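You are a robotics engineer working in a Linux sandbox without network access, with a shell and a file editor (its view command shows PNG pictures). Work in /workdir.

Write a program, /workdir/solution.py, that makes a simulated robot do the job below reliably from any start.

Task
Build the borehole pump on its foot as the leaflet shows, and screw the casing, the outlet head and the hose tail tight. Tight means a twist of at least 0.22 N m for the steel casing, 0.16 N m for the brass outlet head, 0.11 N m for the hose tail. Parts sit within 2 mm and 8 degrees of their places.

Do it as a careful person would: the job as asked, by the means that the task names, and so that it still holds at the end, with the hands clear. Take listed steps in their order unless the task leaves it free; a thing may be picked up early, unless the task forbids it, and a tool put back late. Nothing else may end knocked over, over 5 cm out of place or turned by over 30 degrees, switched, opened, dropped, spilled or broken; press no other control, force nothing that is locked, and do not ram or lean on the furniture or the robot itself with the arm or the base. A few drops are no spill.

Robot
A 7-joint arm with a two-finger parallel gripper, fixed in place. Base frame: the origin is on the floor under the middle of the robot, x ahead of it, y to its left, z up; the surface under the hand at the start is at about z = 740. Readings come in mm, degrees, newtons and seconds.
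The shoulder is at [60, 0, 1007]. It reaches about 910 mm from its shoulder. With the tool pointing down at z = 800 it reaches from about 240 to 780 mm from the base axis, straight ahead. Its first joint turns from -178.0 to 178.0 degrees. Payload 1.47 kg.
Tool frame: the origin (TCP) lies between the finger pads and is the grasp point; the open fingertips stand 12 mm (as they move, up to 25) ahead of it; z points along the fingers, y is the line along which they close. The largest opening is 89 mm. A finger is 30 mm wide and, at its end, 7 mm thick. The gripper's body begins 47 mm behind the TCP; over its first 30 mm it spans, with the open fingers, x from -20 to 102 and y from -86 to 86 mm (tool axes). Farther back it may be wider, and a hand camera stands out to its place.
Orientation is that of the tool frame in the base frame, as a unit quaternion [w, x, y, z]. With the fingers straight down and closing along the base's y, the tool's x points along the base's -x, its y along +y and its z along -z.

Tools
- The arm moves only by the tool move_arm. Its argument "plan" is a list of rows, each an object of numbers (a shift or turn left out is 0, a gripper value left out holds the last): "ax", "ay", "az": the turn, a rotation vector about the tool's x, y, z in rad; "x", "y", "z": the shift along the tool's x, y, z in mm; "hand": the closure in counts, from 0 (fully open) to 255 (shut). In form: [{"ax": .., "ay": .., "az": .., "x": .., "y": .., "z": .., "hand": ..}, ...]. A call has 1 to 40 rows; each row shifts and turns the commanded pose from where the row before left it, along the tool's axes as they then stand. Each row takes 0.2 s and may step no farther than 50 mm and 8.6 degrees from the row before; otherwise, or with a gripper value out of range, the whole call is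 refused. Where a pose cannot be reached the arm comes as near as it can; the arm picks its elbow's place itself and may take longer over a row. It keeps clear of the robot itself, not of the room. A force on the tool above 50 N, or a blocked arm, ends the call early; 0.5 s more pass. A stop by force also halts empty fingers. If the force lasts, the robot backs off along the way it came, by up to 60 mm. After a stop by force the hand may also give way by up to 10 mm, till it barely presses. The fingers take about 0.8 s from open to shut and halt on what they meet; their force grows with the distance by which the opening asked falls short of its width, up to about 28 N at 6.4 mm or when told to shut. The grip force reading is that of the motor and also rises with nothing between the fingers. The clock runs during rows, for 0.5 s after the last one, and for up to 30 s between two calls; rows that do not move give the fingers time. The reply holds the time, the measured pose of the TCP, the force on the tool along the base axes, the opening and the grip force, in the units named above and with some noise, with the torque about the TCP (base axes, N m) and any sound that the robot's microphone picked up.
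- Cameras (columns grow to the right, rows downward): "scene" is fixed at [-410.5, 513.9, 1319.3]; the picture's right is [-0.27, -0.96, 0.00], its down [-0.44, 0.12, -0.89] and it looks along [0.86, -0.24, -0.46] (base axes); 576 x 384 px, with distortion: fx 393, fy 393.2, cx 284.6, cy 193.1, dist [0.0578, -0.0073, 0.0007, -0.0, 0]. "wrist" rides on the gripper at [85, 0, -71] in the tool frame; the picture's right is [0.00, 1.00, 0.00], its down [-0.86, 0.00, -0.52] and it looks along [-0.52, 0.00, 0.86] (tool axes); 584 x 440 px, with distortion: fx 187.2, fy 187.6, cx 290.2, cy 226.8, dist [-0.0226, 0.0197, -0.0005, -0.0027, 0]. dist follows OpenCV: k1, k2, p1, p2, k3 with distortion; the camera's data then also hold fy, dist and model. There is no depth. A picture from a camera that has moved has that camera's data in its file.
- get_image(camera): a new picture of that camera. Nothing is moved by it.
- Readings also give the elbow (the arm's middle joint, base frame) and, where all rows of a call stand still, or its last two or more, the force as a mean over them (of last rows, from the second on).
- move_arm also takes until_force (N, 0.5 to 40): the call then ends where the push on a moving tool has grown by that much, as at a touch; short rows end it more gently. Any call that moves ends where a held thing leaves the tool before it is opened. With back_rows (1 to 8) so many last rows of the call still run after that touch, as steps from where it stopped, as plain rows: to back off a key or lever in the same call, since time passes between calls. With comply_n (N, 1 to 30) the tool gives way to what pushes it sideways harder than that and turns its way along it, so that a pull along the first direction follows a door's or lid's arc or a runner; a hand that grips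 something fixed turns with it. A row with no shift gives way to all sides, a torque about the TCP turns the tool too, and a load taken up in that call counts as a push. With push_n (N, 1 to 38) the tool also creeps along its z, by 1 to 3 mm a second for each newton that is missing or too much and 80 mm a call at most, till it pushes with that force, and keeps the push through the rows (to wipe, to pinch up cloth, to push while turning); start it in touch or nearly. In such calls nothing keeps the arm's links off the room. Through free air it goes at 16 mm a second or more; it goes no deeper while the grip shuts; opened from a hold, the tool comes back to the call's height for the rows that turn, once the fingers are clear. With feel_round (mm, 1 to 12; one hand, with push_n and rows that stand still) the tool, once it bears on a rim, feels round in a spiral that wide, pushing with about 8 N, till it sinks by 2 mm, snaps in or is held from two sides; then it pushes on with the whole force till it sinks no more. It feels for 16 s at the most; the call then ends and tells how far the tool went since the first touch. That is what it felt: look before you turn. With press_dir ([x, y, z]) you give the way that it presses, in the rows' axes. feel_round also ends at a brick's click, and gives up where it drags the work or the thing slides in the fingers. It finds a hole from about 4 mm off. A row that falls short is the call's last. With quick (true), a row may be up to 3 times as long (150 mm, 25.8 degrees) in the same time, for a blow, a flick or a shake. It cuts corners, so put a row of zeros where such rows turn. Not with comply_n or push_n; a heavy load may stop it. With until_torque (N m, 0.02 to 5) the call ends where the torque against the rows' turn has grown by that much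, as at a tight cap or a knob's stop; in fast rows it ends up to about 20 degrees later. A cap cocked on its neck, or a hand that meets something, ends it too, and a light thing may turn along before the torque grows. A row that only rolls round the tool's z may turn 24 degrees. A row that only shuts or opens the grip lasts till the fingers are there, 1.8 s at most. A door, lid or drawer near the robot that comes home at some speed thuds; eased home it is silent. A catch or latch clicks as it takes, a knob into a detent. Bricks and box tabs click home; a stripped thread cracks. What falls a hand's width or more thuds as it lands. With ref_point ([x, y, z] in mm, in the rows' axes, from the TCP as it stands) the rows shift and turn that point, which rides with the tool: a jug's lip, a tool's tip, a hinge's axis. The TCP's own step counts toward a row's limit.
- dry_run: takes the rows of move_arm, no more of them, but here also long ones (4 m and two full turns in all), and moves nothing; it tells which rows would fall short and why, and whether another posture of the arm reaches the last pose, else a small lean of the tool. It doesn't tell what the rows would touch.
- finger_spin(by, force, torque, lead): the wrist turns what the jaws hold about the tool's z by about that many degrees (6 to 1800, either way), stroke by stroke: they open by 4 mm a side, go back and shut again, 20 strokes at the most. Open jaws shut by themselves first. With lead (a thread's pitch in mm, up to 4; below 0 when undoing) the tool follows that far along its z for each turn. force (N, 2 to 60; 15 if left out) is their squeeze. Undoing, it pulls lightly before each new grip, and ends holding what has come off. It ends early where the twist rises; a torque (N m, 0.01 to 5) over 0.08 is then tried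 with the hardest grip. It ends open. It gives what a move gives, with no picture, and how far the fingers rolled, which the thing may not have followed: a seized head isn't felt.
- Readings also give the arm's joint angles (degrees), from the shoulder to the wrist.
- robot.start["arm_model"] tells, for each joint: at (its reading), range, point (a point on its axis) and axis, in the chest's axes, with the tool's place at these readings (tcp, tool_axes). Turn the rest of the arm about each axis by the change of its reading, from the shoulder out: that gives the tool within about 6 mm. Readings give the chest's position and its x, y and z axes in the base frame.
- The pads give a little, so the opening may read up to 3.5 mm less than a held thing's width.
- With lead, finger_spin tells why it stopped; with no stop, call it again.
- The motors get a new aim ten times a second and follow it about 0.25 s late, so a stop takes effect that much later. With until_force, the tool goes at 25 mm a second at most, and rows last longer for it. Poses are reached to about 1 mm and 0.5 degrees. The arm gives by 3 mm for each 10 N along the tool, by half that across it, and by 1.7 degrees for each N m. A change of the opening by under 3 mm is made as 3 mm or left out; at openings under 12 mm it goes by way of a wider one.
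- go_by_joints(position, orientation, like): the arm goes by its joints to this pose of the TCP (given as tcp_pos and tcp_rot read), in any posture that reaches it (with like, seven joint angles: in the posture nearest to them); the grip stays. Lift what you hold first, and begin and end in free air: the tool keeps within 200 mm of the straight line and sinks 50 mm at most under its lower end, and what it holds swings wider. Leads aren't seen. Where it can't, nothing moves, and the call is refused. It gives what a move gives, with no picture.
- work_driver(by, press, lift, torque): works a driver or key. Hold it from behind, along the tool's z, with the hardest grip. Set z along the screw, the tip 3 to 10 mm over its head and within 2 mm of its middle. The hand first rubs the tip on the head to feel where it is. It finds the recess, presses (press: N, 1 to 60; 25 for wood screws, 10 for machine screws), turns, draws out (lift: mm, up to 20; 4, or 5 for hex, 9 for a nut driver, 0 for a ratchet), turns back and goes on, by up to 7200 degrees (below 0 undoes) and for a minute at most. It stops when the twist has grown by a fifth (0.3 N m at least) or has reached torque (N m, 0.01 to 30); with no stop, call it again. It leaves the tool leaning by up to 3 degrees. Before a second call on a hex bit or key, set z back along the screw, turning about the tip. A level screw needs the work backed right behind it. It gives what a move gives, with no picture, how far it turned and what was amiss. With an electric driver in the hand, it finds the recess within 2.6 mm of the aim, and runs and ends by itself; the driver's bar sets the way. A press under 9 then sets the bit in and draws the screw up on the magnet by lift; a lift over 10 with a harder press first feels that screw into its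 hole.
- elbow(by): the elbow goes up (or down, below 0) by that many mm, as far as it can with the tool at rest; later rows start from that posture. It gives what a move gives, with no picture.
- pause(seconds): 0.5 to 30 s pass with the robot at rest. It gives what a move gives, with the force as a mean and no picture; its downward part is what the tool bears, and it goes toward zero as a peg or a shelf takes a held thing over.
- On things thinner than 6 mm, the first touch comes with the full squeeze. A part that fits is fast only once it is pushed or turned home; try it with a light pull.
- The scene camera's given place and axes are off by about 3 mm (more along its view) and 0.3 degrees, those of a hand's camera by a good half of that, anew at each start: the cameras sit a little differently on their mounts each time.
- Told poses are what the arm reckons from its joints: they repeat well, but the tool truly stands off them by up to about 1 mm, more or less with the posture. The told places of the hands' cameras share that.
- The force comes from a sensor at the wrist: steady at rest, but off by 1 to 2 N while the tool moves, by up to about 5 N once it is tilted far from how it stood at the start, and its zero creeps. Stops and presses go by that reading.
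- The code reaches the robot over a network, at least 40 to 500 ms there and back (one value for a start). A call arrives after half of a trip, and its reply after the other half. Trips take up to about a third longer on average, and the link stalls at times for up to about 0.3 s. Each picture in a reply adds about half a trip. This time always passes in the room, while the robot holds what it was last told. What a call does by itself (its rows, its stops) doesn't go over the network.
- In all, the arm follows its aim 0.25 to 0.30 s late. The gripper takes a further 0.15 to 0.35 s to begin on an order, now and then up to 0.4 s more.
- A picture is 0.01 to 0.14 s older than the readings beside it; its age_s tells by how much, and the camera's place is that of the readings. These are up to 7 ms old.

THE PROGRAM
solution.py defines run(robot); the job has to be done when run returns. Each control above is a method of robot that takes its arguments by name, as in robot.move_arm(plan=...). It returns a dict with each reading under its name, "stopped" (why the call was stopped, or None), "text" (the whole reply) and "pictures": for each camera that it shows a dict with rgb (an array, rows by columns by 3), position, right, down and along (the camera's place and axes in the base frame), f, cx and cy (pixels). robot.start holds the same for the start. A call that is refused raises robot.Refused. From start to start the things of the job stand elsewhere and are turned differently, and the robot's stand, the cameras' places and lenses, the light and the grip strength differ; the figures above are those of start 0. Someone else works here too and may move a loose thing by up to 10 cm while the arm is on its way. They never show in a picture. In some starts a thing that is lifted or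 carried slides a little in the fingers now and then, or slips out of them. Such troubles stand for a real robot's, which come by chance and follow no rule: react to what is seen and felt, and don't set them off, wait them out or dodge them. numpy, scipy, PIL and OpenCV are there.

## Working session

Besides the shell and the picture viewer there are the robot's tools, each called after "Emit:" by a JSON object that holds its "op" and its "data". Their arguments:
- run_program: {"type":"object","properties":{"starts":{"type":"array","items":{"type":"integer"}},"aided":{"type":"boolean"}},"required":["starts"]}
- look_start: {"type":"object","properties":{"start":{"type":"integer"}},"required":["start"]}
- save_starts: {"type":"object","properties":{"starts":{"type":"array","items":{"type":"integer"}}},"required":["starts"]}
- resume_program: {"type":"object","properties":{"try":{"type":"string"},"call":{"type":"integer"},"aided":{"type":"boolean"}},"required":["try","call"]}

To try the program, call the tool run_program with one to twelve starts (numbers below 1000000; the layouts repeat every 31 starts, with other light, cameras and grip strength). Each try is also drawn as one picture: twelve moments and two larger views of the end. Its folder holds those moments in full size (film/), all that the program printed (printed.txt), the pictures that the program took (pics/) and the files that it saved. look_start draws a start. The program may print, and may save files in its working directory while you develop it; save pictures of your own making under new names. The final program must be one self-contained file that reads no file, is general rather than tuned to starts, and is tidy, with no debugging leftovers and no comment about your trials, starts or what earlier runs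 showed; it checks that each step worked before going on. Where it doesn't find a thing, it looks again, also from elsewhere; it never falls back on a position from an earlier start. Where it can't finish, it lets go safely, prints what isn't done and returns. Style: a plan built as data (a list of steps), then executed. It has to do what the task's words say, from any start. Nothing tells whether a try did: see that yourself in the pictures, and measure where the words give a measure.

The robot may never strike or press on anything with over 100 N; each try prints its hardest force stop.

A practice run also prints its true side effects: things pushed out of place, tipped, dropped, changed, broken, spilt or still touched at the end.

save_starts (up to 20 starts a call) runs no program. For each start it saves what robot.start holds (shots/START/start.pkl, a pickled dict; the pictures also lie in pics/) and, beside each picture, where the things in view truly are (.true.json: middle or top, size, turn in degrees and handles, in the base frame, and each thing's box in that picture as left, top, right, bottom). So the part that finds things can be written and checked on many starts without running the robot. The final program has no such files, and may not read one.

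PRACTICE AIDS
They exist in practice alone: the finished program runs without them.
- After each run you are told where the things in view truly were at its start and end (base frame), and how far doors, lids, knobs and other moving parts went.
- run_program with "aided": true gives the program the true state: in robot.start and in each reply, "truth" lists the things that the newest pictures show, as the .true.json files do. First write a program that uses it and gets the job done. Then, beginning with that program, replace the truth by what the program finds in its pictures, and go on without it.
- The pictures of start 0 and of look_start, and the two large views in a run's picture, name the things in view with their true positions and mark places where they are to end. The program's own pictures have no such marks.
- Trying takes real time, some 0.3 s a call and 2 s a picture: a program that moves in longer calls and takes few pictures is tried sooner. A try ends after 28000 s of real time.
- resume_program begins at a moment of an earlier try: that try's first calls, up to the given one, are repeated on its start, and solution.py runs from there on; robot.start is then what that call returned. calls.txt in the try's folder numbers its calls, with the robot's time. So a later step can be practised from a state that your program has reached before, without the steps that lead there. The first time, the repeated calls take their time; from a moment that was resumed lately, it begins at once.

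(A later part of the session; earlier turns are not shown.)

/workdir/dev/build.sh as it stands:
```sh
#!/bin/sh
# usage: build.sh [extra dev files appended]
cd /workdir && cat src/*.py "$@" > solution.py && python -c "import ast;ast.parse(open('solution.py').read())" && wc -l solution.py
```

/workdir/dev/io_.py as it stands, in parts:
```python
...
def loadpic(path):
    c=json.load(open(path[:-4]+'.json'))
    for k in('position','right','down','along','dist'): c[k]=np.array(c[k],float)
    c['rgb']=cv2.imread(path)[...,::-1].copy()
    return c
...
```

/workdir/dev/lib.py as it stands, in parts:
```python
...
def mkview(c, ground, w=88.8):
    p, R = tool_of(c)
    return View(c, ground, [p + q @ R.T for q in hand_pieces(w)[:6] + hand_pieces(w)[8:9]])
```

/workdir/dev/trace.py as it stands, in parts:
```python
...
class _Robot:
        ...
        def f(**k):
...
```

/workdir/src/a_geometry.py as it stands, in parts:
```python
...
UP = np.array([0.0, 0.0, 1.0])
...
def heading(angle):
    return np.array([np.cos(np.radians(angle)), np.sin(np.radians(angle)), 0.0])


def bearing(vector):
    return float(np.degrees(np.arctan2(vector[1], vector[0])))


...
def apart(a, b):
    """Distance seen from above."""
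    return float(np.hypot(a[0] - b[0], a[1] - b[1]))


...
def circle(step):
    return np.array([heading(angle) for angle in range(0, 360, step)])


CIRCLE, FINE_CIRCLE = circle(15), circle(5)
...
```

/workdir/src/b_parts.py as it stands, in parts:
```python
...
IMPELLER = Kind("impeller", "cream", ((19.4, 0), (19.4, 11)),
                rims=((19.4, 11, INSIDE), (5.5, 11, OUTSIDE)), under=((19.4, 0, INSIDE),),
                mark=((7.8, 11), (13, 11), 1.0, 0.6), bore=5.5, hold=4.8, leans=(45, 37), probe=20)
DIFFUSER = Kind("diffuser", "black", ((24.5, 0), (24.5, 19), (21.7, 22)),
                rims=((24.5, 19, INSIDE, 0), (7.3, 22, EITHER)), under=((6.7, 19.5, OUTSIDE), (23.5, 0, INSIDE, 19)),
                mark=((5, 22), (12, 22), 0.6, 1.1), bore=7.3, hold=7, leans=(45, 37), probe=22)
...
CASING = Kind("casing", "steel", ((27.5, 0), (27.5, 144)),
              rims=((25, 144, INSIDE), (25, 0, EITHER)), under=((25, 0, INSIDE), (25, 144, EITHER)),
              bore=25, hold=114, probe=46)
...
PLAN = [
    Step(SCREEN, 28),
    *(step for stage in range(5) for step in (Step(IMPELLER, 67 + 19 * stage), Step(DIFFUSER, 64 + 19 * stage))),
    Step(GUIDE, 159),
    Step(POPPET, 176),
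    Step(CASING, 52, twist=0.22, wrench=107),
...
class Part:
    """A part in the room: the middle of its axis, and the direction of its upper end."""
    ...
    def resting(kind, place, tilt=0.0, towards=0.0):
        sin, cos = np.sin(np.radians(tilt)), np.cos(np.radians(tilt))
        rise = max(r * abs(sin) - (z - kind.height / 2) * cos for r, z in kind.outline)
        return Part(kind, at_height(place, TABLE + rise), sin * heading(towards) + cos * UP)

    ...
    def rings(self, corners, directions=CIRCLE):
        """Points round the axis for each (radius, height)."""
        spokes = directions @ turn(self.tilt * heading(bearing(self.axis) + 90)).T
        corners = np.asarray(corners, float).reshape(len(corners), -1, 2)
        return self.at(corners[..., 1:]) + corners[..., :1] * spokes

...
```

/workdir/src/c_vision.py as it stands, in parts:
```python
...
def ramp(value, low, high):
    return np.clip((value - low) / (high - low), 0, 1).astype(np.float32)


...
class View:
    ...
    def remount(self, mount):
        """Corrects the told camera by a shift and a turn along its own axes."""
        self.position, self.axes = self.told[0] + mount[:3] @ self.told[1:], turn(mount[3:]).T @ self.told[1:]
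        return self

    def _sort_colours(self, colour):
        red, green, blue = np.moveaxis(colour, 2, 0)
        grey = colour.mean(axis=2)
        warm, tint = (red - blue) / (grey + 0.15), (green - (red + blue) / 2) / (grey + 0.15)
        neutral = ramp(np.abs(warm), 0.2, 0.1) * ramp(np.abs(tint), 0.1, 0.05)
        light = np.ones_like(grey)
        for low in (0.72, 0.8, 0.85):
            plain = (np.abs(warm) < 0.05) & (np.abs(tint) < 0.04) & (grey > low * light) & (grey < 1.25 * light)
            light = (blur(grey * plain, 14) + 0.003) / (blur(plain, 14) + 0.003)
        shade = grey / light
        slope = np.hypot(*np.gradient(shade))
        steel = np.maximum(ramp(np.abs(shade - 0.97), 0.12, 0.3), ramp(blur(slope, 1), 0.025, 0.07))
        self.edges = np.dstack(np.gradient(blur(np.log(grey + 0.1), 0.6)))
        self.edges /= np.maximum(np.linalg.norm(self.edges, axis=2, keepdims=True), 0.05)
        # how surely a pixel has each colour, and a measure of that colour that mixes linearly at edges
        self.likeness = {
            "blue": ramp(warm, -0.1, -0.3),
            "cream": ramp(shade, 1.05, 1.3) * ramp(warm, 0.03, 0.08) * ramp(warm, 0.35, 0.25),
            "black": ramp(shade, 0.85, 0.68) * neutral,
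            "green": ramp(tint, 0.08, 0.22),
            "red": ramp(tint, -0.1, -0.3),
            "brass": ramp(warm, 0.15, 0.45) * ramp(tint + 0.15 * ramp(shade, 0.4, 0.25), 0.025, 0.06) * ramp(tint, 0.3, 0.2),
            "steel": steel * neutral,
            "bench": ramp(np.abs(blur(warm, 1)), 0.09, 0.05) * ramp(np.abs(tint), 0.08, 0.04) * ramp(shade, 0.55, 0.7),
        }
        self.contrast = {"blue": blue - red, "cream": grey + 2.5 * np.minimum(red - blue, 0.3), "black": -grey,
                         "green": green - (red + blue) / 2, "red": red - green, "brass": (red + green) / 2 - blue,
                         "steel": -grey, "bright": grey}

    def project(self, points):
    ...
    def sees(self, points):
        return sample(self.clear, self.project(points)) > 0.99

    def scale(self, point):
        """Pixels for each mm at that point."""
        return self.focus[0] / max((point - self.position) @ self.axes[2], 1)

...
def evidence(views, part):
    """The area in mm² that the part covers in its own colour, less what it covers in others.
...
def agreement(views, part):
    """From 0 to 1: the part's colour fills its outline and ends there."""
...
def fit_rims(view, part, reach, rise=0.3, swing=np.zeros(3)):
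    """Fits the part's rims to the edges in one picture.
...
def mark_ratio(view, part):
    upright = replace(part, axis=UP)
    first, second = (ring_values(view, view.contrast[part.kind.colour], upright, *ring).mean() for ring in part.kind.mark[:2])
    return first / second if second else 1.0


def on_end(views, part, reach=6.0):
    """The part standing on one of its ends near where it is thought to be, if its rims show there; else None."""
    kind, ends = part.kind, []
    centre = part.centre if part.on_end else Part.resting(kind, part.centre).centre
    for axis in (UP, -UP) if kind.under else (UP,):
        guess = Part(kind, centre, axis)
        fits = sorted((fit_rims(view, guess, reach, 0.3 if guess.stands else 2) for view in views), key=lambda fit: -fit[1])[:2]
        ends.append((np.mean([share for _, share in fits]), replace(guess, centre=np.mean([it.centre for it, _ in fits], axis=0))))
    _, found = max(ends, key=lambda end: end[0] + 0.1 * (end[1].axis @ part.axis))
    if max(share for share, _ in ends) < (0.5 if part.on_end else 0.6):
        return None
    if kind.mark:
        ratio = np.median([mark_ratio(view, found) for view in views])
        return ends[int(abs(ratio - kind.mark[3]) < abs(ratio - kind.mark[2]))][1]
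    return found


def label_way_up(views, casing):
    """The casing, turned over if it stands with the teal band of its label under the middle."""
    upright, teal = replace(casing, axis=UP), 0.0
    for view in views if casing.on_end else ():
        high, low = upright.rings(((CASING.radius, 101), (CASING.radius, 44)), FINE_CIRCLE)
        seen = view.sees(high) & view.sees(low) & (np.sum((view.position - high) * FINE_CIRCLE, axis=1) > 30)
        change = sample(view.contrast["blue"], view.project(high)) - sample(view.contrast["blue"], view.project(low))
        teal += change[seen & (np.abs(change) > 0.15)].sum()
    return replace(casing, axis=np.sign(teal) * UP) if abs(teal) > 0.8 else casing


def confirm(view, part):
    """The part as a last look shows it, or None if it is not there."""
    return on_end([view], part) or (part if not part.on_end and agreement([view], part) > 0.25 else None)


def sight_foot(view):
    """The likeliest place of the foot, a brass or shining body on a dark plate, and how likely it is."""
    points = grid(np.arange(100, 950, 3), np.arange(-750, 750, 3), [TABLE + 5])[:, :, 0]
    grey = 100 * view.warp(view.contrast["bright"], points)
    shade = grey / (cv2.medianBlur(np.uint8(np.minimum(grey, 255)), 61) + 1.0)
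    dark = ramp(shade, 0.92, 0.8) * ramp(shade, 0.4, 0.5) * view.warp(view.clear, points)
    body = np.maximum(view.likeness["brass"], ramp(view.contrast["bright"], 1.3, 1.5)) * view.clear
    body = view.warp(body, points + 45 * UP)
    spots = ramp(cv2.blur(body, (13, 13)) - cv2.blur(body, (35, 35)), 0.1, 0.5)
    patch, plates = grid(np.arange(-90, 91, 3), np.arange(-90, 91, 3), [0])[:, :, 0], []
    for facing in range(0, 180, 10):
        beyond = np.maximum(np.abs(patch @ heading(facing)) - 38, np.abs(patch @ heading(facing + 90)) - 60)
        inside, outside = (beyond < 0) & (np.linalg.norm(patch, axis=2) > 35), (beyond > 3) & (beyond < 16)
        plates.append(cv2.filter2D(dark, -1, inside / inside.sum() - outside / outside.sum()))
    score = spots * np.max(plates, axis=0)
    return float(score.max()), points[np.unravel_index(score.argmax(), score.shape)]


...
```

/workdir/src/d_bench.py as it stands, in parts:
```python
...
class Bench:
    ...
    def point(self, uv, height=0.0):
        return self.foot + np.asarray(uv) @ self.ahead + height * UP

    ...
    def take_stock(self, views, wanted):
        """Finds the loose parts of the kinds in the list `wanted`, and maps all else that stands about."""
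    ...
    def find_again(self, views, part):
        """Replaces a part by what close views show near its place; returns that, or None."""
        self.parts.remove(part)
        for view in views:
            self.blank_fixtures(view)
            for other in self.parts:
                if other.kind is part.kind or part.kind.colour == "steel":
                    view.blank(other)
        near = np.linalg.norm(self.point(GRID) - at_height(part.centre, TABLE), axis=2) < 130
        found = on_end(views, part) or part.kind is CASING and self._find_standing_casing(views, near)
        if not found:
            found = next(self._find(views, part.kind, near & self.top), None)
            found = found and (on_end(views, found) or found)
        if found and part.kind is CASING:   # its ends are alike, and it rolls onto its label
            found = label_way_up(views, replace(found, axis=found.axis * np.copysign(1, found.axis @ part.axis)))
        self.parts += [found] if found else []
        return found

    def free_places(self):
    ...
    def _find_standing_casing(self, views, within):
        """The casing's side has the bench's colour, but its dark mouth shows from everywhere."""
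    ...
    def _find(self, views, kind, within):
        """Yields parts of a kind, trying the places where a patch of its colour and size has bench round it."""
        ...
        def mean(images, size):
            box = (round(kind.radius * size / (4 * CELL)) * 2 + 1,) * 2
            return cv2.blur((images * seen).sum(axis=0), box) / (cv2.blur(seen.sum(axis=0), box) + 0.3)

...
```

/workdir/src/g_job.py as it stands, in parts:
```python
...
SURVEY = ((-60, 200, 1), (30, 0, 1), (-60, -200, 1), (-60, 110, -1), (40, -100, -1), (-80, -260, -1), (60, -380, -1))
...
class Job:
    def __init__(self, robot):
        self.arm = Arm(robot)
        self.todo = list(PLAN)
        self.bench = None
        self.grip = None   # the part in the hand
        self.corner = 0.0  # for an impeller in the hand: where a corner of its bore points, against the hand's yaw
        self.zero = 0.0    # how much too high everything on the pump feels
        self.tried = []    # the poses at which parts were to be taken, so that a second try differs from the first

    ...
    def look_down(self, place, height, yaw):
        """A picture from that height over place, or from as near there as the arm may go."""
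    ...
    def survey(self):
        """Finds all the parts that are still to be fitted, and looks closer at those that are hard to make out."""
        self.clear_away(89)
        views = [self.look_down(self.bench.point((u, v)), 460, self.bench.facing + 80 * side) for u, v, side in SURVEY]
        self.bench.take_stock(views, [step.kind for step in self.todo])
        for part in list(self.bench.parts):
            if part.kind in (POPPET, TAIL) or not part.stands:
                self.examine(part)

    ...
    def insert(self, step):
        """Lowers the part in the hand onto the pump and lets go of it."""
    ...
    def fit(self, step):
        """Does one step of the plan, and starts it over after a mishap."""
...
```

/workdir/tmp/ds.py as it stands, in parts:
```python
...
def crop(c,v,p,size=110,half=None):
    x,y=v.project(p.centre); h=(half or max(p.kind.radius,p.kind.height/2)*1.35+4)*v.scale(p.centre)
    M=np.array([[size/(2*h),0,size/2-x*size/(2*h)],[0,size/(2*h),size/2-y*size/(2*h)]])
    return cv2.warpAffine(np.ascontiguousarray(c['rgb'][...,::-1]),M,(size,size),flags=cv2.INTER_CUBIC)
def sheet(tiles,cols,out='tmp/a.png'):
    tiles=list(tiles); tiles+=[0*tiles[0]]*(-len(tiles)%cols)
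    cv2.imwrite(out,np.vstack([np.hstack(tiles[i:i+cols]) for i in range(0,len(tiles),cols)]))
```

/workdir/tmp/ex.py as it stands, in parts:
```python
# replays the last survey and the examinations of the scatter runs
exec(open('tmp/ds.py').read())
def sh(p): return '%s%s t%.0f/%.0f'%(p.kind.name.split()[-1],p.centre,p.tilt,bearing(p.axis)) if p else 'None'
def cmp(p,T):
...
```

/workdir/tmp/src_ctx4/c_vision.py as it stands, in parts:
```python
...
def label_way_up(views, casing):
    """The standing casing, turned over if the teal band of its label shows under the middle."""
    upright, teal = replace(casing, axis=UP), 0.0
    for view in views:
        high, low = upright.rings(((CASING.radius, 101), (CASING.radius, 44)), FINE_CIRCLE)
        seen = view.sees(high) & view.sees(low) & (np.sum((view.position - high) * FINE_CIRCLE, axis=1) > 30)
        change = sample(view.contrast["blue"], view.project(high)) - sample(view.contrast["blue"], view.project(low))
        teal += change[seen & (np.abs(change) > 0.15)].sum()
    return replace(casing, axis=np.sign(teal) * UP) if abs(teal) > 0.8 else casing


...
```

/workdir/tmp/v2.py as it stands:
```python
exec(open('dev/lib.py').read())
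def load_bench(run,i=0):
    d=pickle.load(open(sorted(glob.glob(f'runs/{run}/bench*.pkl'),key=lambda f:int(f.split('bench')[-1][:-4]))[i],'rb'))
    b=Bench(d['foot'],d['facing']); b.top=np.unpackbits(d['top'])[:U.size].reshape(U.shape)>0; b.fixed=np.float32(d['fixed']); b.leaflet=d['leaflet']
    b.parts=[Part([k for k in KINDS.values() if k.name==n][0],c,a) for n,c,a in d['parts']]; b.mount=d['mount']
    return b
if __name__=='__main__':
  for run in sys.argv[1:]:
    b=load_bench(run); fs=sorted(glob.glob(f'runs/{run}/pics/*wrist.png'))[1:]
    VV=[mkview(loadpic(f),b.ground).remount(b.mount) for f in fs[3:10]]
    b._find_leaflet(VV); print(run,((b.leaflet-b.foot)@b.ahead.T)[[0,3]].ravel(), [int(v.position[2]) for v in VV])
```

```bash
cd /workdir; grep -n "choose\|examine\|STOP\|!\|survey\|> fit\|close_on\|SOUND" runs/031_start5/log.txt | cut -d: -f2- | cut -c1-250 | head -70
```

```text
50   examine(poppet[382.1 375.3 755. ] t0/0) -> poppet[381.  375.4 755. ] t180/-180 [('d poppet', [382.0, 375.0, 755.0], 109.0, 180)]
64   examine(screen[490.7 389.2 756.9] t12/-112) -> screen[490.8 389.4 756.5] t11/-115 [('e screen', [491.0, 390.0, 757.0], -66.0, 12)]
78   examine(casing[710.3 192.3 767.5] t90/97) -> casing[709.6 192.3 767.5] t90/96 [('l casing', [710.0, 193.0, 768.0], 7.0, 90)]
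92   examine(tail[245.4 394.5 751.7] t95/-42) -> tail[242.2 393.5 751.7] t95/-43 [('ose tail', [242.0, 395.0, 751.0], 48.0, 90)]
92   survey() -> None 16 parts (screen[490.8 389.4 756.5] t11/-115, casing[709.6 192.3 767.5] t90/96, tail[242.2 393.5 751.7] t95/-43)
98 > fit (intake screen@28)
98   choose(intake screen) -> screen[490.8 389.4 756.5] t11/-115 P[490.5 388.6 782. ] y-107 l26.5 r-154 >None 
106   close_on(screen[490.8 389.4 756.5] t11/-115, P[490.5 388.6 782. ] y-107 l26.5 r-154, 60.00) -> None o59.8 G[-12.2  -0.1  22.4] l37.3 j[ 46  55   0  63 -11  85 157]
117 > fit (impeller@67)
117   choose(impeller) -> impeller[377.8 317.6 745.5] t0/0 P[378.6 308.4 769.6] y95 l45.0 r73 >None 
126   close_on(impeller[378.3 317.5 745.4] t0/0, P[379.1 308.3 769.5] y95 l45.0 r73, 38.80) -> None o38.9 G[-10.5   0.   23.5] l45.0 j[  30   16    0  140   91   39 -146]
135 > fit (diffuser@64)
135   choose(diffuser) -> diffuser[455.8 227.8 751. ] t0/0 P[454.3 219.6 770.9] y80 l45.0 r73 >None 
143   close_on(diffuser[455.5 227.8 750.9] t0/0, P[454.  219.6 770.8] y80 l45.0 r73, 49.00) -> None o49.0 G[-8.2 -0.  19.9] l45.0 j[  16   16    0  139   90   39 -145]
152 > fit (impeller@86)
152   choose(impeller) -> impeller[295.5 462.1 745.5] t0/0 P[287.1 458.5 769.6] y23 l45.0 r-58 >None 
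160   close_on(impeller[296.  461.  745.4] t0/0, P[287.5 457.4 769.5] y23 l45.0 r-58, 38.80) -> None o38.9 G[-10.5  -0.   23.5] l45.0 j[  69   22    2  131 -101   33  141]
169 > fit (diffuser@83)
169   choose(diffuser) -> diffuser[639.8 -82.3 751. ] t0/0 P[633.6 -87.9 770.9] y42 l45.0 r67 >None 
177   close_on(diffuser[639.2 -84.4 751. ] t0/0, P[633.  -89.9 770.9] y42 l45.0 r67, 49.00) -> None o49.0 G[-8.2  0.  19.9] l45.0 j[ -23   32    6  114   79   35 -130]
186 > fit (impeller@105)
186   choose(impeller) -> impeller[512.2 425.7 745.5] t0/0 P[516.7 422.3 770.6] y143 l37.0 r113 >None 
194   close_on(impeller[511.2 424.7 745.4] t0/0, P[515.8 421.4 770.5] y143 l37.0 r113, 38.80) -> None o38.9 G[-10.6  -0.   23.4] l37.0 j[  29   55    3   70   32   73 -127]
203 > fit (diffuser@102)
203   choose(diffuser) -> diffuser[413.4 157.  751. ] t0/0 P[405.4 159.3 770.9] y-16 l45.0 r-66 >None 
211   close_on(diffuser[412.5 156.8 750.9] t0/0, P[404.5 159.1 770.8] y-16 l45.0 r-66, 49.00) -> None o47.9 G[-8.2  0.  19.9] l45.0 j[  27    6   10  154 -106   37  153]
220 > fit (impeller@124)
220   choose(impeller) -> impeller[603.6 250.5 745.5] t0/0 P[604.4 241.3 769.6] y95 l45.0 r88 >None 
226   choose(impeller) -> impeller[606.2 303.4 745.5] t0/0 P[603.2 312.1 769.6] y-71 l45.0 r-116 >None 
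235   close_on(impeller[606.  302.8 745.4] t0/0, P[603.  311.5 769.4] y-71 l45.0 r-116, 38.80) -> None o38.9 G[-10.5  -0.   23.5] l45.0 j[ 43  62   0  60 -40  82 129]
244 > fit (diffuser@121)
244   choose(diffuser) -> diffuser[692.7 -59.3 751. ] t0/0 P[686.8 -65.1 770.9] y45 l45.0 r65 >None 
249   choose(diffuser) -> diffuser[686.6  28.6 751. ] t0/0 P[680.9  34.8 770.9] y-47 l45.0 r-66 >None 
254   choose(diffuser) -> diffuser[692.3 -59.7 751. ] t180/-180 P[692.7 -64.7 769.2] y-85 l-33.0 r-68 >57.0 
259   choose(diffuser) -> diffuser[692.8 -56.4 751.1] t0/0 P[690.6 -64.5 771. ] y75 l45.0 r97 >None 
265   choose(diffuser) -> diffuser[692.6 -59.5 751. ] t180/-180 P[690.5 -63.9 769.3] y-115 l-33.0 r-97 >57.0 
272   choose(diffuser) -> diffuser[694.  -56.8 751.3] t0/0 P[696.1 -48.8 771.2] y-105 l45.0 r-115 >None 
277   choose(diffuser) -> diffuser[692.9 -59.  751.3] t180/-180 P[688.8 -61.8 769.6] y-145 l-33.0 r-130 >57.0 
282   choose(diffuser) -> diffuser[695.  -58.  751.7] t0/0 P[690.2 -51.2 771.6] y-55 l45.0 r-65 >None 
288   choose(diffuser) -> diffuser[692.  -59.  751.7] t180/-180 P[684.7 -66.2 768.2] y45 l57.0 r69 >-33.0 
297   close_on(diffuser[692.3 -59.4 751.6] t180/-180, P[685.  -66.6 768.1] y45 l57.0 r69, 49.00) -> None o48.2 G[-8.3  0.  17.6] l-123.0 j[ -22   41    4  104   89   45 -138]
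314   examine(diffuser[709.7 -85.2 764.8] t90/-112) -> diffuser[712.3 -87.6 751. ] t0/0 [('diffuser', [708.0, -86.0, 765.0], -23.0, 90)]
314   choose(diffuser) -> diffuser[712.3 -87.6 751. ] t0/0 P[707.8 -80.5 770.9] y-58 l45.0 r-65 >None 
333   examine(diffuser[712.3 -87.6 751. ] t0/0) -> diffuser[708.3 -86.8 764.5] t90/-113 [('diffuser', [708.0, -86.0, 765.0], -23.0, 90)]
333   choose(diffuser) -> diffuser[708.3 -86.8 764.5] t90/-113 P[ 698.7 -102.7  768. ] y59 l57.0 r87 >-33.0 
341   close_on(diffuser[708.3 -86.8 764.5] t90/-113, P[ 698.7 -102.7  768. ] y59 l57.0 r87, 49.00) -> None o50.4 G[ 7.2  0.2 17.5] l-33.0 j[ -27   51    3   86   67   60 -130]
358   examine(diffuser[709.7 -85.2 755.4] t8/-22) -> diffuser[711.8 -87.1 750.9] t0/0 [('diffuser', [712.0, -86.0, 751.0], -5.0, 0)]
358   choose(diffuser) -> diffuser[711.8 -87.1 750.9] t0/0 P[704.7 -91.6 770.8] y32 l45.0 r53 >None 
366   close_on(diffuser[712.7 -86.7 750.9] t0/0, P[705.6 -91.2 770.8] y32 l45.0 r53, 49.00) -> None o48.2 G[-8.2  0.  19.9] l45.0 j[ -22   40   11  102   79   25 -119]
375 > fit (impeller@143)
375   choose(impeller) -> impeller[603.5 250.2 745.5] t180/-180 P[604.2 242.5 770.3] y95 l45.0 r88 >-33.0 
383   close_on(impeller[603.5 250.1 745.5] t180/-180, P[604.1 242.3 770.3] y95 l45.0 r88, 38.80) -> None o38.9 G[-12.  -0.  23.] l-135.0 j[   6   40    5  100   58   51 -127]
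400   examine(impeller[418.6 206.5 759.7] t102/-50) -> None [('impeller', [417.0, 211.0, 760.0], -141.0, 90)]
400   ! choose: Trouble('no impeller is in sight')
445   examine(poppet[382.  375.5 755. ] t0/0) -> poppet[380.9 375.  755. ] t180/-180 [('d poppet', [382.0, 375.0, 755.0], 109.0, 180)]
459   examine(impeller[176.4 968.1 759.4] t90/-177) -> None []
473   examine(casing[710.2 192.2 767.5] t90/-84) -> casing[709.8 192.6 767.4] t90/-83 [('l casing', [710.0, 193.0, 768.0], 7.0, 90)]
487   examine(tail[245.6 393.8 751.7] t95/-42) -> tail[242.4 394.  751.7] t95/-40 [('ose tail', [242.0, 395.0, 751.0], 48.0, 90)]
487   survey() -> None 6 parts (casing[709.8 192.6 767.4] t90/-83, tail[242.4 394.  751.7] t95/-40)
487   ! choose: Trouble('no impeller is in sight')
532   examine(poppet[381.7 375.4 755. ] t0/0) -> poppet[380.7 375.1 755. ] t180/-180 [('d poppet', [382.0, 375.0, 755.0], 109.0, 180)]
546   examine(impeller[170.5 976.9 759.4] t90/39) -> None []
560   examine(casing[710.1 192.5 767.5] t90/96) -> casing[709.4 192.9 767.3] t90/96 [('l casing', [710.0, 193.0, 768.0], 7.0, 90)]
574   examine(tail[245.4 394.  751.7] t95/-42) -> tail[240.9 392.9 751.7] t95/-47 [('ose tail', [242.0, 395.0, 751.0], 48.0, 90)]
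574   survey() -> None 6 parts (casing[709.4 192.9 767.3] t90/96, tail[240.9 392.9 751.7] t95/-47)
574   ! choose: Trouble('no impeller is in sight')
619   examine(poppet[381.7 375.8 755. ] t0/0) -> poppet[380.8 375.2 755. ] t180/-180 [('d poppet', [382.0, 375.0, 755.0], 109.0, 180)]
633   examine(impeller[171.4 976.  759.4] t90/-143) -> None []
647   examine(casing[710.1 192.3 767.5] t90/-84) -> casing[710.  192.3 767.4] t90/-84 [('l casing', [710.0, 193.0, 768.0], 7.0, 90)]
661   examine(tail[245.4 393.9 751.7] t95/-40) -> tail[242.5 393.8 751.7] t95/-40 [('ose tail', [242.0, 395.0, 751.0], 48.0, 90)]
```

```bash
cd /workdir && cat > tmp/q2.py <<'E'
exec(open('tmp/ds.py').read())
sys.path.insert(0,'dev')
def pics_of(run):
    calls=[int(l.split()[0]) for l in open(f'runs/{run}/full.txt') if l.split()[1]=='get_image']
    fs=sorted(glob.glob(f'runs/{run}/pics/*.png'),key=lambda f:int(f.split('/')[-1].split('_')[0]))
    return dict(zip(calls[::-1],fs[::-1]))
def draw(c,v,p,size=200,im=None):
    im=crop(c if im is None else {'rgb':np.uint8(255*np.dstack([im]*3))},v,p,size); x,y=v.project(p.centre); h=(max(p.kind.radius,p.kind.height/2)*1.35+4)*v.scale(p.centre)
    for q in v.project(p.rings(p.kind.outline,CIRCLE)).reshape(-1,2): cv2.circle(im,tuple(np.int32((q-(x,y))*size/(2*h)+size/2)),1,(0,0,255),-1)
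    return im
E
cat tmp/q2.py >> tmp/ds.py; sed -i '/^exec(open(.tmp\/ds.py/d' tmp/ds.py
cat > tmp/q2.py <<'E'
exec(open('tmp/ds.py').read())
run='031_start5'; b=load_bench(run); P=pics_of(run); calls=sorted(P); i=calls.index(400)
p=Part.resting(IMPELLER,(417,211),90,-51); tiles=[]
cs=[loadpic(P[c]) for c in calls[i-2:i+1]]+[loadpic(P[c]) for c in calls[i+2:i+4]]; vs=[mkview(c,b.ground).remount(b.mount) for c in cs]
tiles+=[draw(c,v,p) for c,v in zip(cs,vs)]+[draw(c,v,p,im=v.likeness['cream']) for c,v in zip(cs,vs)]+[draw(c,v,p,im=v.likeness['bench']) for c,v in zip(cs,vs)]
sheet(tiles,5)
for c,v in zip(cs,vs):
    g=v.project(b.ground[v.sees(b.ground)]).astype(int); base=np.median(c['rgb'][g[:,1],g[:,0]],axis=0)
    for h in (0,11,5.5):
        q=v.project(p.rings([(13 if h!=5.5 else 19.4,h)])[0]).astype(int); col=np.median(c['rgb'][q[:,1],q[:,0]],axis=0)/base
        print(h,(col*100).astype(int),'warm %.2f'%((col[0]-col[2])/(col.mean()+.15)),end=' | ')
    print()
E
python tmp/q2.py
```

```text
0 [101  93  74] warm 0.25 | 11 [78 73 63] warm 0.17 | 5.5 [79 74 64] warm 0.17 | 
0 [128 120 109] warm 0.14 | 11 [137 130 113] warm 0.16 | 5.5 [112 104  91] warm 0.18 | 
0 [89 84 73] warm 0.17 | 11 [93 87 76] warm 0.17 | 5.5 [89 83 74] warm 0.16 | 
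0 [106 104  99] warm 0.06 | 11 [132 127 112] warm 0.15 | 5.5 [110 107 100] warm 0.09 | 
0 [128 121 111] warm 0.12 | 11 [71 68 59] warm 0.15 | 5.5 [92 87 77] warm 0.15 | 
```

View /workdir/tmp/a.png

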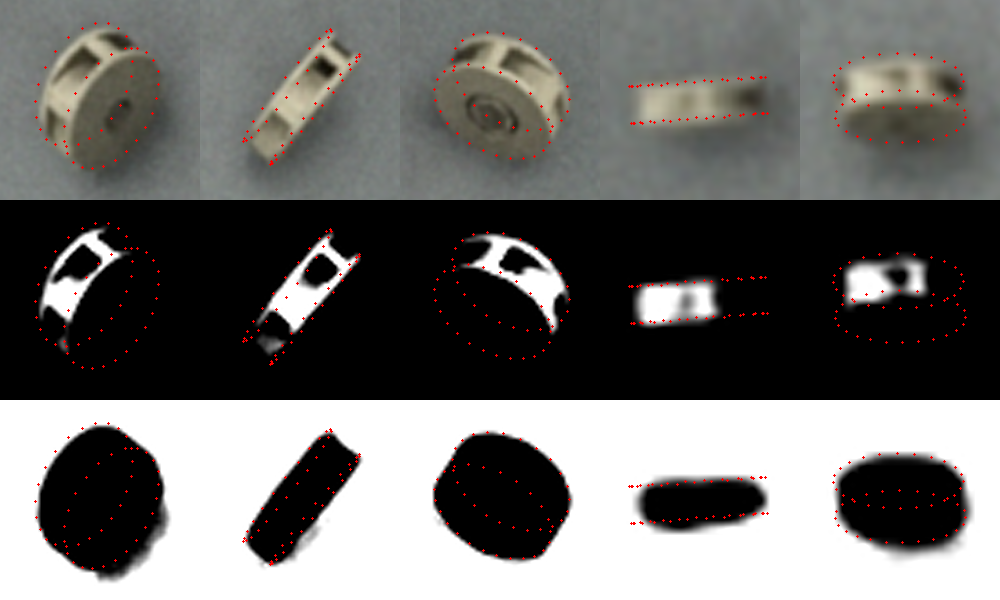

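```bash
cd /workdir && python - <<'E'
def sub(f,a,b):
    s=open(f).read(); assert s.count(a)==1,(f,a,s.count(a)); open(f,'w').write(s.replace(a,b))
f='src/c_vision.py'
sub(f,'''"cream": ramp(shade, 1.05, 1.3) * ramp(warm, 0.03, 0.08) * ramp(warm, 0.35, 0.25),''',
'''"cream": ramp(warm + 0.045 * ramp(shade, 1.05, 1.3), 0.075, 0.125) * ramp(warm, 0.35, 0.25) * ramp(tint, -0.1, -0.04),''')
s=open(f).read()
a=s.index('def on_end('); b=s.index('def label_way_up(')
s=s[:a]+'''def on_end(views, part):
    """The part standing on one of its ends near where it is thought to be, if its rims show there; else None."""
    kind, shares, ends = part.kind, [], []
    centre = part.centre if part.on_end and not part.stands else Part.resting(kind, part.centre).centre
    for axis in (UP, -UP) if kind.under else (UP,):
        guess = Part(kind, centre, axis)
        fits = sorted((fit_rims(view, guess, 6, 0.3 if guess.stands else 2) for view in views), key=lambda fit: -fit[1])[:2]
        shares.append(np.mean([share for _, share in fits]))
        ends.append(replace(guess, centre=np.mean([fitted.centre for fitted, _ in fits], axis=0)))
    if max(shares) < 0.5:
        return None
    if not kind.mark:
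        return ends[np.argmax([share + 0.1 * (end.axis @ part.axis) for share, end in zip(shares, ends)])]
    ratios = [mark_ratio(view, ends[np.argmax(shares)]) for view in views
              if apart(view.position, centre) < 0.9 * (view.position - centre)[2]]
    if not ratios:   # the mark only shows from well above
        return ends[int(part.axis[2] < 0)]
    return ends[np.abs(np.subtract(kind.mark[2:], np.median(ratios))).argmin()]


'''+s[b:]
a=s.index('def confirm('); b=s.index('def sight_foot(')
s=s[:a]+'''def confirm(view, part):
    """The part as a last look shows it, or None if it is not there."""
    if part.on_end:
        return on_end([view], part)
    return part if agreement([view], part) > 0.25 else None


'''+s[b:]
open(f,'w').write(s)
f='src/d_bench.py'
sub(f,'''        found = on_end(views, part) or part.kind is CASING and self._find_standing_casing(views, near)
        if not found:
            found = next(self._find(views, part.kind, near & self.top), None)
            found = found and (on_end(views, found) or found)
        if found and part.kind is CASING:   # its ends are alike, and it rolls onto its label
            found = label_way_up(views, replace(found, axis=found.axis * np.copysign(1, found.axis @ part.axis)))
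        self.parts += [found] if found else []
        return found
''','''        found = (self._find_standing_casing(views, near) if part.kind is CASING else None) \\
            or next(self._find(views, part.kind, near & self.top), None)
        if found:   # where both ends look alike, it is taken to point as it did before
            turned = replace(found, axis=-found.axis)
            if turned.axis @ part.axis > 0.5 and evidence(views, turned) > 0.93 * evidence(views, found):
                found = turned
        if found is None or abs(found.axis[2]) > 0.99:
            found = on_end(views, found or part) or found
        if found:
            self.parts.append(label_way_up(views, found) if part.kind is CASING and found.on_end else found)
        return found
''')
sub(f,'found is None or abs(found.axis[2]) > 0.99','found is None or found.on_end')
sub('src/c_vision.py','''    """The casing, turned over if it stands with the teal band of its label under the middle."""
    upright, teal = replace(casing, axis=UP), 0.0
    for view in views if casing.on_end else ():
''','''    """The standing casing, turned over if the teal band of its label shows under the middle."""
    upright, teal = replace(casing, axis=UP), 0.0
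    for view in views:
''')
f='src/g_job.py'
sub(f,'''        views = [self.look_down(self.bench.point((u, v)), 460, self.bench.facing + 80 * side) for u, v, side in SURVEY]
''','''        shift = 45 * min(self.surveys, 1) * heading(135 * self.surveys)[:2]
        self.surveys += 1
        views = [self.look_down(self.bench.point(shift + (u, v)), 460, self.bench.facing + 80 * side)
                 for u, v, side in SURVEY]
''')
sub(f,'''        self.tried = [] ''','''        self.surveys = 0   # each new survey looks from other places
        self.tried = [] ''')
E
(python tmp/ex.py 029_start3 030_start5 > tmp/e1.txt 2>&1 &) ; python tmp/ex.py 030_start12 030_start4 > tmp/e2.txt 2>&1; sleep 8; cat tmp/e1.txt tmp/e2.txt | grep -v "d[0-2]\.. a[0-9] \|S.*a180 <<<<< true.*t180\|t0/0 NOTRUTH"
cat > tmp/q2.py <<'E'
exec(open('tmp/ds.py').read())
run='031_start5'; b=load_bench(run); P=pics_of(run); calls=sorted(P)
def sh(p): return '%s%s t%.0f/%.0f'%(p.kind.name.split()[-1],p.centre,p.tilt,bearing(p.axis)) if p else 'None'
mk=lambda c:mkview(loadpic(P[c]),b.ground).remount(b.mount)
for c,p in ((400,Part.resting(IMPELLER,(418.6,206.5),102,-50)),(314,Part.resting(DIFFUSER,(709.7,-85.2),90,-112)),(358,Part.resting(DIFFUSER,(709.7,-85.2),8,-22))):
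    i=calls.index(c); b.parts=[p]; print(sh(b.find_again([mk(c) for c in calls[i-2:i+1]],p)))
i=calls.index(400); b.built=143; b.take_stock([mk(c) for c in calls[i+1:i+8]],[s.kind for s in PLAN[9:]]); print([sh(p) for p in b.parts])
E
python tmp/q2.py
```

```text
===== 029_start3
stock 16 13s
  S tail[282.4 447.7 751.7] t95/118 d3.4 a164 <<<<< true tail[280. 450. 751.] t99/-54
  E tail[282.4 447.7 751.7] t95/118 -> tail[278.  448.  751.7] t95/127 d2.9 a166 <<<<< true tail[280. 450. 751.] t99/-54 2s
  C tail[278.  448.  751.7] t95/127 -> tail[278.  448.  751.7] t95/127 d2.9 a166 <<<<< true tail[280. 450. 751.] t99/-54
===== 030_start5
stock 16 17s
  S tail[245.6 393.8 751.7] t95/-41 d3.9 a5 <<<<< true tail[242. 395. 751.] t90/-42
  skip casing [493.4 244.4 812. ]
===== 030_start12
stock 16 16s
  S poppet[493.5 111.3 754.2] t36/-105 d1.5 a68 <<<<< true poppet[492. 111. 754.] t35/105
  S tail[326.6 332.7 751.7] t95/13 d351.1 a118 <<<<< true tail[581.  91. 762.] t113/137
  E poppet[493.5 111.3 754.2] t36/-105 -> poppet[492.1 111.2 754.2] t36/-97 d0.3 a69 <<<<< true poppet[492. 111. 754.] t35/105 1s
  skip hose tail [315.1 280.4 752. ]
  E diffuser[585.1  90.4 751. ] t0/0 -> diffuser[581.6  88.5 751. ] t180/-180 d3.5 a0  1s
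  C poppet[492.1 111.2 754.2] t36/-97 -> poppet[492.1 111.2 754.2] t36/-97 d0.3 a69 <<<<< true poppet[492. 111. 754.] t35/105
  C diffuser[581.6  88.5 751. ] t180/-180 -> None NONE
===== 030_start4
stock 16 16s
  E poppet[572.4 268.1 756.4] t129/-168 -> poppet[572.7 267.5 755.2] t135/-164 NOTRUTH 2s
  E head[648.7  88.1 767.5] t90/122 -> head[647.2  87.9 767.5] t90/125 NOTRUTH 2s
  E tail[578.   72.2 751.7] t95/82 -> tail[575.6  72.3 751.7] t95/83 NOTRUTH 2s
  skip casing [584.7 284.5 812. ]
  E diffuser[696.  70. 751.] t0/0 -> diffuser[694.7  70.8 751. ] t180/-180 NOTRUTH 1s
  E diffuser[618.9 289.2 751. ] t0/0 -> diffuser[618.4 289.4 751.1] t180/-180 NOTRUTH 1s
impeller[417.2 210.7 759.4] t90/-50
diffuser[685.1  28.4 751. ] t180/-180
diffuser[711.8 -87.1 750.9] t0/0
['poppet[382.  375.5 755. ] t0/0', 'guide[656.5  66.4 755. ] t0/0', 'head[597.9  83.8 757.8] t180/2', 'impeller[417.3 210.2 759.4] t90/-51', 'diffuser[686.5  28.5 751. ] t0/0', 'casing[709.9 192.4 767.5] t90/-83', 'tail[245.6 393.8 751.7] t95/-42']
```

```bash
cd /workdir && dev/build.sh dev/trace.py; cat > dev/sum.sh <<'E'
#!/bin/sh
# short account of a run: everything but the routine lines
grep "choose\|examine\|STOP\|!\|survey\|> fit\|SOUND\|REFUSED\|> recover\|take_off" runs/$1/log.txt | grep -v "choose.* t0/.* >None" | sed 's/  */ /g' | cut -c1-${2:-190}
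E
chmod +x dev/sum.sh
```

```text
1693 solution.py
```

Emit:
{"op": "resume_program", "data": {"try": "030_start5", "call": 492, "aided": true}}

```text
start 5: the program ran to its end; ended at 3340 s after 1236 calls; force stops 0; side effects: none; picture: runs/032_start5/film.png
truly, at the start (base frame, mm): blue intake screen middle [460.0, 422.0, 751.0], turned -64.0 degrees; cream impeller middle [633.0, 212.0, 746.0], turned 151.0 degrees; black diffuser middle [642.0, 105.0, 751.0], turned 133.0 degrees; cream impeller middle [574.0, 375.0, 746.0], turned 108.0 degrees; black diffuser middle [639.0, -84.0, 751.0], turned -4.0 degrees; cream impeller middle [378.0, 317.0, 746.0], turned -6.0 degrees; black diffuser middle [412.0, 157.0, 751.0], turned -163.0 degrees; cream impeller middle [606.0, 303.0, 746.0], turned -5.0 degrees; black diffuser middle [694.0, -9.0, 751.0], turned 118.0 degrees; cream impeller middle [296.0, 461.0, 746.0], turned 108.0 degrees; black diffuser middle [455.0, 228.0, 751.0], turned 53.0 degrees; green shaft guide middle [765.0, 32.0, 755.0], turned 20.0 degrees; red poppet middle [314.0, 372.0, 755.0], turned 69.0 degrees; steel casing middle [710.0, 168.0, 812.0], turned 87.0 degrees; brass outlet head middle [553.0, 78.0, 758.0], turned -140.0 degrees; hose tail middle [517.0, 183.0, 763.0], turned 142.0 degrees
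truly, at the end (base frame, mm): blue intake screen middle [516.0, 290.0, 779.0], turned 23.0 degrees; green shaft guide middle [516.0, 290.0, 914.0], turned 19.0 degrees; red poppet middle [516.0, 290.0, 931.0], turned -98.0 degrees; steel casing middle [516.0, 289.0, 864.0], turned 118.0 degrees; brass outlet head middle [598.0, 83.0, 758.0], turned -147.0 degrees; hose tail middle [242.0, 395.0, 751.0], turned 48.0 degrees; leaflet middle [699.0, 463.0, 873.0], turned -46.0 degrees; small drilled block middle [371.0, 491.0, 751.0], turned -45.0 degrees
resumed True
Trouble with the intake screen: the top of the intake screen is felt +1.9 mm from its place
Trouble with the casing: the casing could not be made ready
Trouble with the casing: the top of the casing is felt -5.1 mm from its place
Trouble with the casing: the casing has not become tight
Trouble with the casing: the casing has not become tight
Trouble with the casing: the casing has not become tight
Trouble with the casing: the casing has not become tight
Stopped: the casing could not be fitted. Not fitted: casing, outlet head, hose tail.
calls 1234 real 1750 s
```

```bash
cd /workdir && dev/sum.sh 032_start5 170 | head -90
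```

```text
50 examine(poppet[381.9 375.5 755. ] t0/0) -> poppet[380.8 375.3 755. ] t180/-180 [('d poppet', [382.0, 375.0, 755.0], 109.0, 180)]
64 examine(screen[490.9 388.8 757.1] t12/-114) -> screen[490.5 389.1 756.5] t11/-114 [('e screen', [491.0, 390.0, 757.0], -66.0, 12)]
78 examine(casing[710.3 192.3 767.5] t90/-84) -> casing[710. 193. 767.5] t90/-84 [('l casing', [710.0, 193.0, 768.0], 7.0, 90)]
92 examine(tail[244.7 394.3 751.7] t95/-43) -> tail[242.6 393.7 751.7] t95/-40 [('ose tail', [242.0, 395.0, 751.0], 48.0, 90)]
92 survey() -> None 16 parts (screen[490.5 389.1 756.5] t11/-114, casing[710. 193. 767.5] t90/-84, tail[242.6 393.7 751.7] t95/-40)
98 > fit (intake screen@28)
98 choose(intake screen) -> screen[490.5 389.1 756.5] t11/-114 P[490.2 388.2 782. ] y-106 l26.4 r-153 >None 
115 > recover (intake screen@28)
124 > fit (impeller@67)
142 > fit (diffuser@64)
159 > fit (impeller@86)
176 > fit (diffuser@83)
193 > fit (impeller@105)
210 > fit (diffuser@102)
227 > fit (impeller@124)
250 > fit (diffuser@121)
260 choose(diffuser) -> diffuser[692.1 -59.8 751. ] t180/-180 P[692.5 -64.7 769.2] y-85 l-33.0 r-68 >57.0 
287 examine(diffuser[493.4 139.9 766.1] t90/-32) -> diffuser[493.9 137.9 751. ] t0/0 [('diffuser', [492.0, 138.0, 765.0], 58.0, 90)]
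307 examine(diffuser[493.9 137.9 751. ] t0/0) -> diffuser[491.4 138.5 764.5] t90/-33 [('diffuser', [492.0, 138.0, 765.0], 58.0, 90)]
307 choose(diffuser) -> diffuser[685.5 28.6 750.9] t180/-180 P[688.2 24.5 769.2] y-57 l-33.0 r-50 >57.0 
333 examine(diffuser[706.7 -82.4 766.3] t90/-32) -> diffuser[712.3 -82.8 751. ] t0/0 [('diffuser', [708.0, -81.0, 765.0], 58.0, 90)]
353 examine(diffuser[712.3 -82.8 751. ] t0/0) -> diffuser[707.9 -81.2 764.5] t90/-32 [('diffuser', [708.0, -81.0, 765.0], 58.0, 90)]
353 choose(diffuser) -> diffuser[491.4 138.5 764.5] t90/-33 P[504.4 126.9 772.1] y139 l45.0 r138 >-33.0 
378 examine(diffuser[418.5 206.5 755.7] t14/-16) -> diffuser[421.4 204.9 750.9] t0/0 [('diffuser', [421.0, 206.0, 751.0], 104.0, 0)]
383 choose(diffuser) -> diffuser[421. 205.5 751.2] t180/-180 P[423.5 201.2 769.5] y-60 l-33.0 r-71 >57.0 
408 examine(diffuser[493.4 139.9 769. ] t90/-32) -> diffuser[499.4 141.7 751. ] t0/0 [('diffuser', [496.0, 143.0, 765.0], 58.0, 90)]
427 examine(diffuser[499.4 141.7 751. ] t0/0) -> diffuser[495.6 142.7 764.5] t90/148 [('diffuser', [496.0, 143.0, 765.0], 58.0, 90)]
427 choose(diffuser) -> diffuser[495.6 142.7 764.5] t90/148 P[483.2 153.3 775.3] y140 l-33.0 r103 >57.0 
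453 examine(diffuser[634.6 -32.8 751.3] t8/137) -> diffuser[632.8 -32.5 750.9] t0/0 [('diffuser', [633.0, -32.0, 751.0], 40.0, 0)]
471 > fit (impeller@143)
471 choose(impeller) -> impeller[603.4 249.9 745.5] t180/-180 P[606.6 237.6 768.1] y105 l57.0 r101 >-33.0 
496 examine(impeller[418.5 206.5 759.9] t90/-50) -> impeller[416.3 203.6 759.4] t90/-49 [('impeller', [416.0, 204.0, 760.0], -140.0, 90)]
496 choose(impeller) -> impeller[416.3 203.6 759.4] t90/-49 P[428.6 184.6 772.2] y-57 l-33.0 r-66 >57.0 
521 examine(impeller[493.4 139.9 748.1] t8/58) -> impeller[493.6 139.9 745.5] t0/0 [('impeller', [494.0, 140.0, 746.0], -108.0, 0)]
538 > fit (diffuser@140)
538 choose(diffuser) -> diffuser[707.9 -81.2 764.5] t90/-32 P[703.4 -78.4 778.8] y-32 l15.0 r-27 >15.0 
564 examine(diffuser[669.9 -48.4 764.8] t90/-80) -> diffuser[673.7 -47.4 764.5] t90/-78 [('diffuser', [674.0, -48.0, 765.0], 10.0, 90)]
564 choose(diffuser) -> diffuser[673.7 -47.4 764.5] t90/-78 P[674.7 -63.7 775.3] y-86 l-33.0 r-68 >57.0 
590 examine(diffuser[493.4 139.9 753.2] t8/58) -> diffuser[492.4 140.6 750.9] t0/0 [('diffuser', [493.0, 140.0, 751.0], 116.0, 0)]
603 STOP move_arm stopped in row 3: it sank and bears again, or is held from two sides; the commanded pose is now the measured one
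609 > fit (shaft guide@159)
615 choose(shaft guide) -> guide[654.6 68.4 755.1] t180/-180 P[654.6 68.4 769.8] y-3 l0.0 r-10 >0.0 
640 examine(guide[668.6 -10.2 754.9] t180/0) -> guide[668.3 -10.1 755.1] t180/-180 [('ft guide', [669.0, -10.0, 755.0], -94.0, 180)]
640 choose(shaft guide) -> guide[668.3 -10.1 755.1] t180/-180 P[661.9 -17.4 767.3] y49 l57.0 r70 >-33.0 
665 examine(guide[681.2 -59.7 765.4] t90/-110) -> guide[680.9 -60.4 764.5] t90/-110 [('ft guide', [681.0, -61.0, 765.0], -20.0, 90)]
665 choose(shaft guide) -> guide[680.9 -60.4 764.5] t90/-110 P[676. -74.1 769.2] y70 l57.0 r97 >-33.0 
691 examine(guide[681.2 -59.7 755.4] t0/-135) -> guide[680.8 -60.6 754.9] t0/0 [('ft guide', [681.0, -60.0, 755.0], 31.0, 0)]
708 > fit (poppet@176)
708 choose(poppet) -> poppet[380.8 375.3 755. ] t180/-180 P[378.3 379.7 771.1] y119 l0.0 r69 >45.0 
734 examine(poppet[367.8 348. 754.5] t135/99) -> poppet[368.3 347.1 755.2] t135/103 [('d poppet', [368.0, 348.0, 755.0], 83.0, 133)]
734 choose(poppet) -> poppet[368.3 347.1 755.2] t135/103 P[369.9 343.1 770.7] y111 l15.0 r71 >15.28016032233424 
760 examine(poppet[681.2 -59.7 755.7] t135/62) -> poppet[681.6 -59.2 755.2] t135/62 [('d poppet', [682.0, -59.0, 755.0], 40.0, 133)]
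760 choose(poppet) -> poppet[681.6 -59.2 755.2] t135/62 P[686.3 -46.3 771.3] y70 l-33.0 r63 >57.0 
786 examine(poppet[681.2 -59.7 755.2] t46/37) -> poppet[679.3 -62.6 754.2] t36/23 [('d poppet', [680.0, -62.0, 754.0], -108.0, 36)]
786 choose(poppet) -> poppet[679.3 -62.6 754.2] t36/23 P[689.6 -59.2 786.2] y15 l9.3 r22 >None 
803 > fit (casing@52)
803 choose(casing) -> casing[710. 193. 767.5] t90/-84 P[711.8 185.7 779.1] y-76 l-33.0 r-80 >57.0 
823 examine(casing[710. 193. 767.5] t90/-84) -> casing[709.9 192.5 767.5] t90/-83 [('l casing', [710.0, 193.0, 768.0], 7.0, 90)]
823 choose(casing) -> casing[709.9 192.5 767.5] t90/-83 P[711.9 185.2 779.1] y-75 l-33.0 r-80 >57.0 
843 examine(casing[709.9 192.5 767.5] t90/-83) -> casing[709.6 192.2 767.5] t90/-84 [('l casing', [710.0, 193.0, 768.0], 7.0, 90)]
843 choose(casing) -> casing[709.6 192.2 767.5] t90/-84 P[711.5 184.9 779.1] y-76 l-33.0 r-80 >57.0 
863 examine(casing[709.6 192.2 767.5] t90/-84) -> casing[709.9 192.6 767.5] t90/-84 [('l casing', [710.0, 193.0, 768.0], 7.0, 90)]
863 choose(casing) -> casing[709.9 192.6 767.5] t90/-84 P[711.8 185.3 779.1] y-76 l-33.0 r-80 >57.0 
883 examine(casing[709.9 192.6 767.5] t90/-84) -> casing[710.2 192.8 767.5] t90/-84 [('l casing', [710.0, 193.0, 768.0], 7.0, 90)]
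883 choose(casing) -> casing[710.2 192.8 767.5] t90/-84 P[710.1 189.2 780.8] y88 l15.0 r78 >15.0 
908 examine(casing[681.2 -59.7 768.8] t90/-102) -> casing[682. -57.4 767.5] t90/-110 [('l casing', [682.0, -57.0, 767.0], -20.0, 90)]
908 choose(casing) -> casing[682. -57.4 767.5] t90/-110 P[678.4 -64. 779.1] y-118 l-33.0 r-100 >57.0 
927 examine(casing[682. -57.4 767.5] t90/-110) -> casing[682.1 -57.1 767.5] t90/-110 [('l casing', [682.0, -57.0, 767.0], -20.0, 90)]
927 choose(casing) -> casing[682.1 -57.1 767.5] t90/-110 P[678.5 -63.7 779.1] y-118 l-33.0 r-100 >57.0 
947 examine(casing[682.1 -57.1 767.5] t90/-110) -> casing[682. -56.5 767.5] t90/-111 [('l casing', [682.0, -57.0, 767.0], -20.0, 90)]
947 choose(casing) -> casing[682. -56.5 767.5] t90/-111 P[678.4 -63.1 779.1] y-119 l-33.0 r-100 >57.0 
967 examine(casing[682. -56.5 767.5] t90/-111) -> casing[681.9 -57.2 767.5] t90/-110 [('l casing', [682.0, -57.0, 767.0], -20.0, 90)]
967 choose(casing) -> casing[681.9 -57.2 767.5] t90/-110 P[678.3 -63.8 779.1] y-118 l-33.0 r-100 >57.0 
987 examine(casing[681.9 -57.2 767.5] t90/-110) -> casing[682. -57.5 767.5] t90/-110 [('l casing', [682.0, -57.0, 767.0], -20.0, 90)]
987 choose(casing) -> casing[682. -57.5 767.5] t90/-110 P[678.4 -64.1 779.1] y-118 l-33.0 r-100 >57.0 
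1007 examine(casing[682. -57.5 767.5] t90/-110) -> casing[681.8 -57.3 767.5] t90/-110 [('l casing', [682.0, -57.0, 767.0], -20.0, 90)]
1007 choose(casing) -> casing[681.8 -57.3 767.5] t90/-110 P[680.5 -60.6 780.8] y70 l15.0 r81 >15.0 
1032 examine(casing[681.2 -59.7 767.8] t90/-110) -> casing[681.7 -59.4 767.5] t90/-111 [('l casing', [682.0, -59.0, 767.0], -21.0, 90)]
1032 choose(casing) -> casing[681.7 -59.4 767.5] t90/-111 P[678.1 -66. 779.1] y-119 l-33.0 r-100 >57.0 
1051 examine(casing[681.7 -59.4 767.5] t90/-111) -> casing[681.3 -59.5 767.5] t90/-111 [('l casing', [682.0, -59.0, 767.0], -21.0, 90)]
1051 > recover (casing@52)
1096 examine(casing[682. -58.4 767.5] t90/69) -> casing[681.3 -59.7 767.5] t90/69 [('l casing', [682.0, -59.0, 767.0], -21.0, 90)]
1110 examine(tail[244.9 394.7 751.7] t95/-41) -> tail[242.3 394.1 751.7] t95/-41 [('ose tail', [242.0, 395.0, 751.0], 48.0, 90)]
1110 survey() -> None 3 parts (casing[681.3 -59.7 767.5] t90/69, tail[242.3 394.1 751.7] t95/-41)
1110 choose(casing) -> casing[681.3 -59.7 767.5] t90/69 P[683. -52.3 779.1] y77 l-33.0 r70 >57.0 
1129 examine(casing[681.3 -59.7 767.5] t90/69) -> casing[681.3 -59.4 767.5] t90/69 [('l casing', [682.0, -59.0, 767.0], -21.0, 90)]
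1129 choose(casing) -> casing[681.3 -59.4 767.5] t90/69 P[682.9 -52.1 779.1] y77 l-33.0 r70 >57.0 
1155 examine(casing[668.6 -10.2 812.1] t8/-41) -> casing[667.4 -10.5 812. ] t0/0 [('l casing', [669.0, -10.0, 813.0], -85.0, 179)]
1172 > recover (casing@52)
1187 ! screw: Trouble('the casing has not become tight')
```

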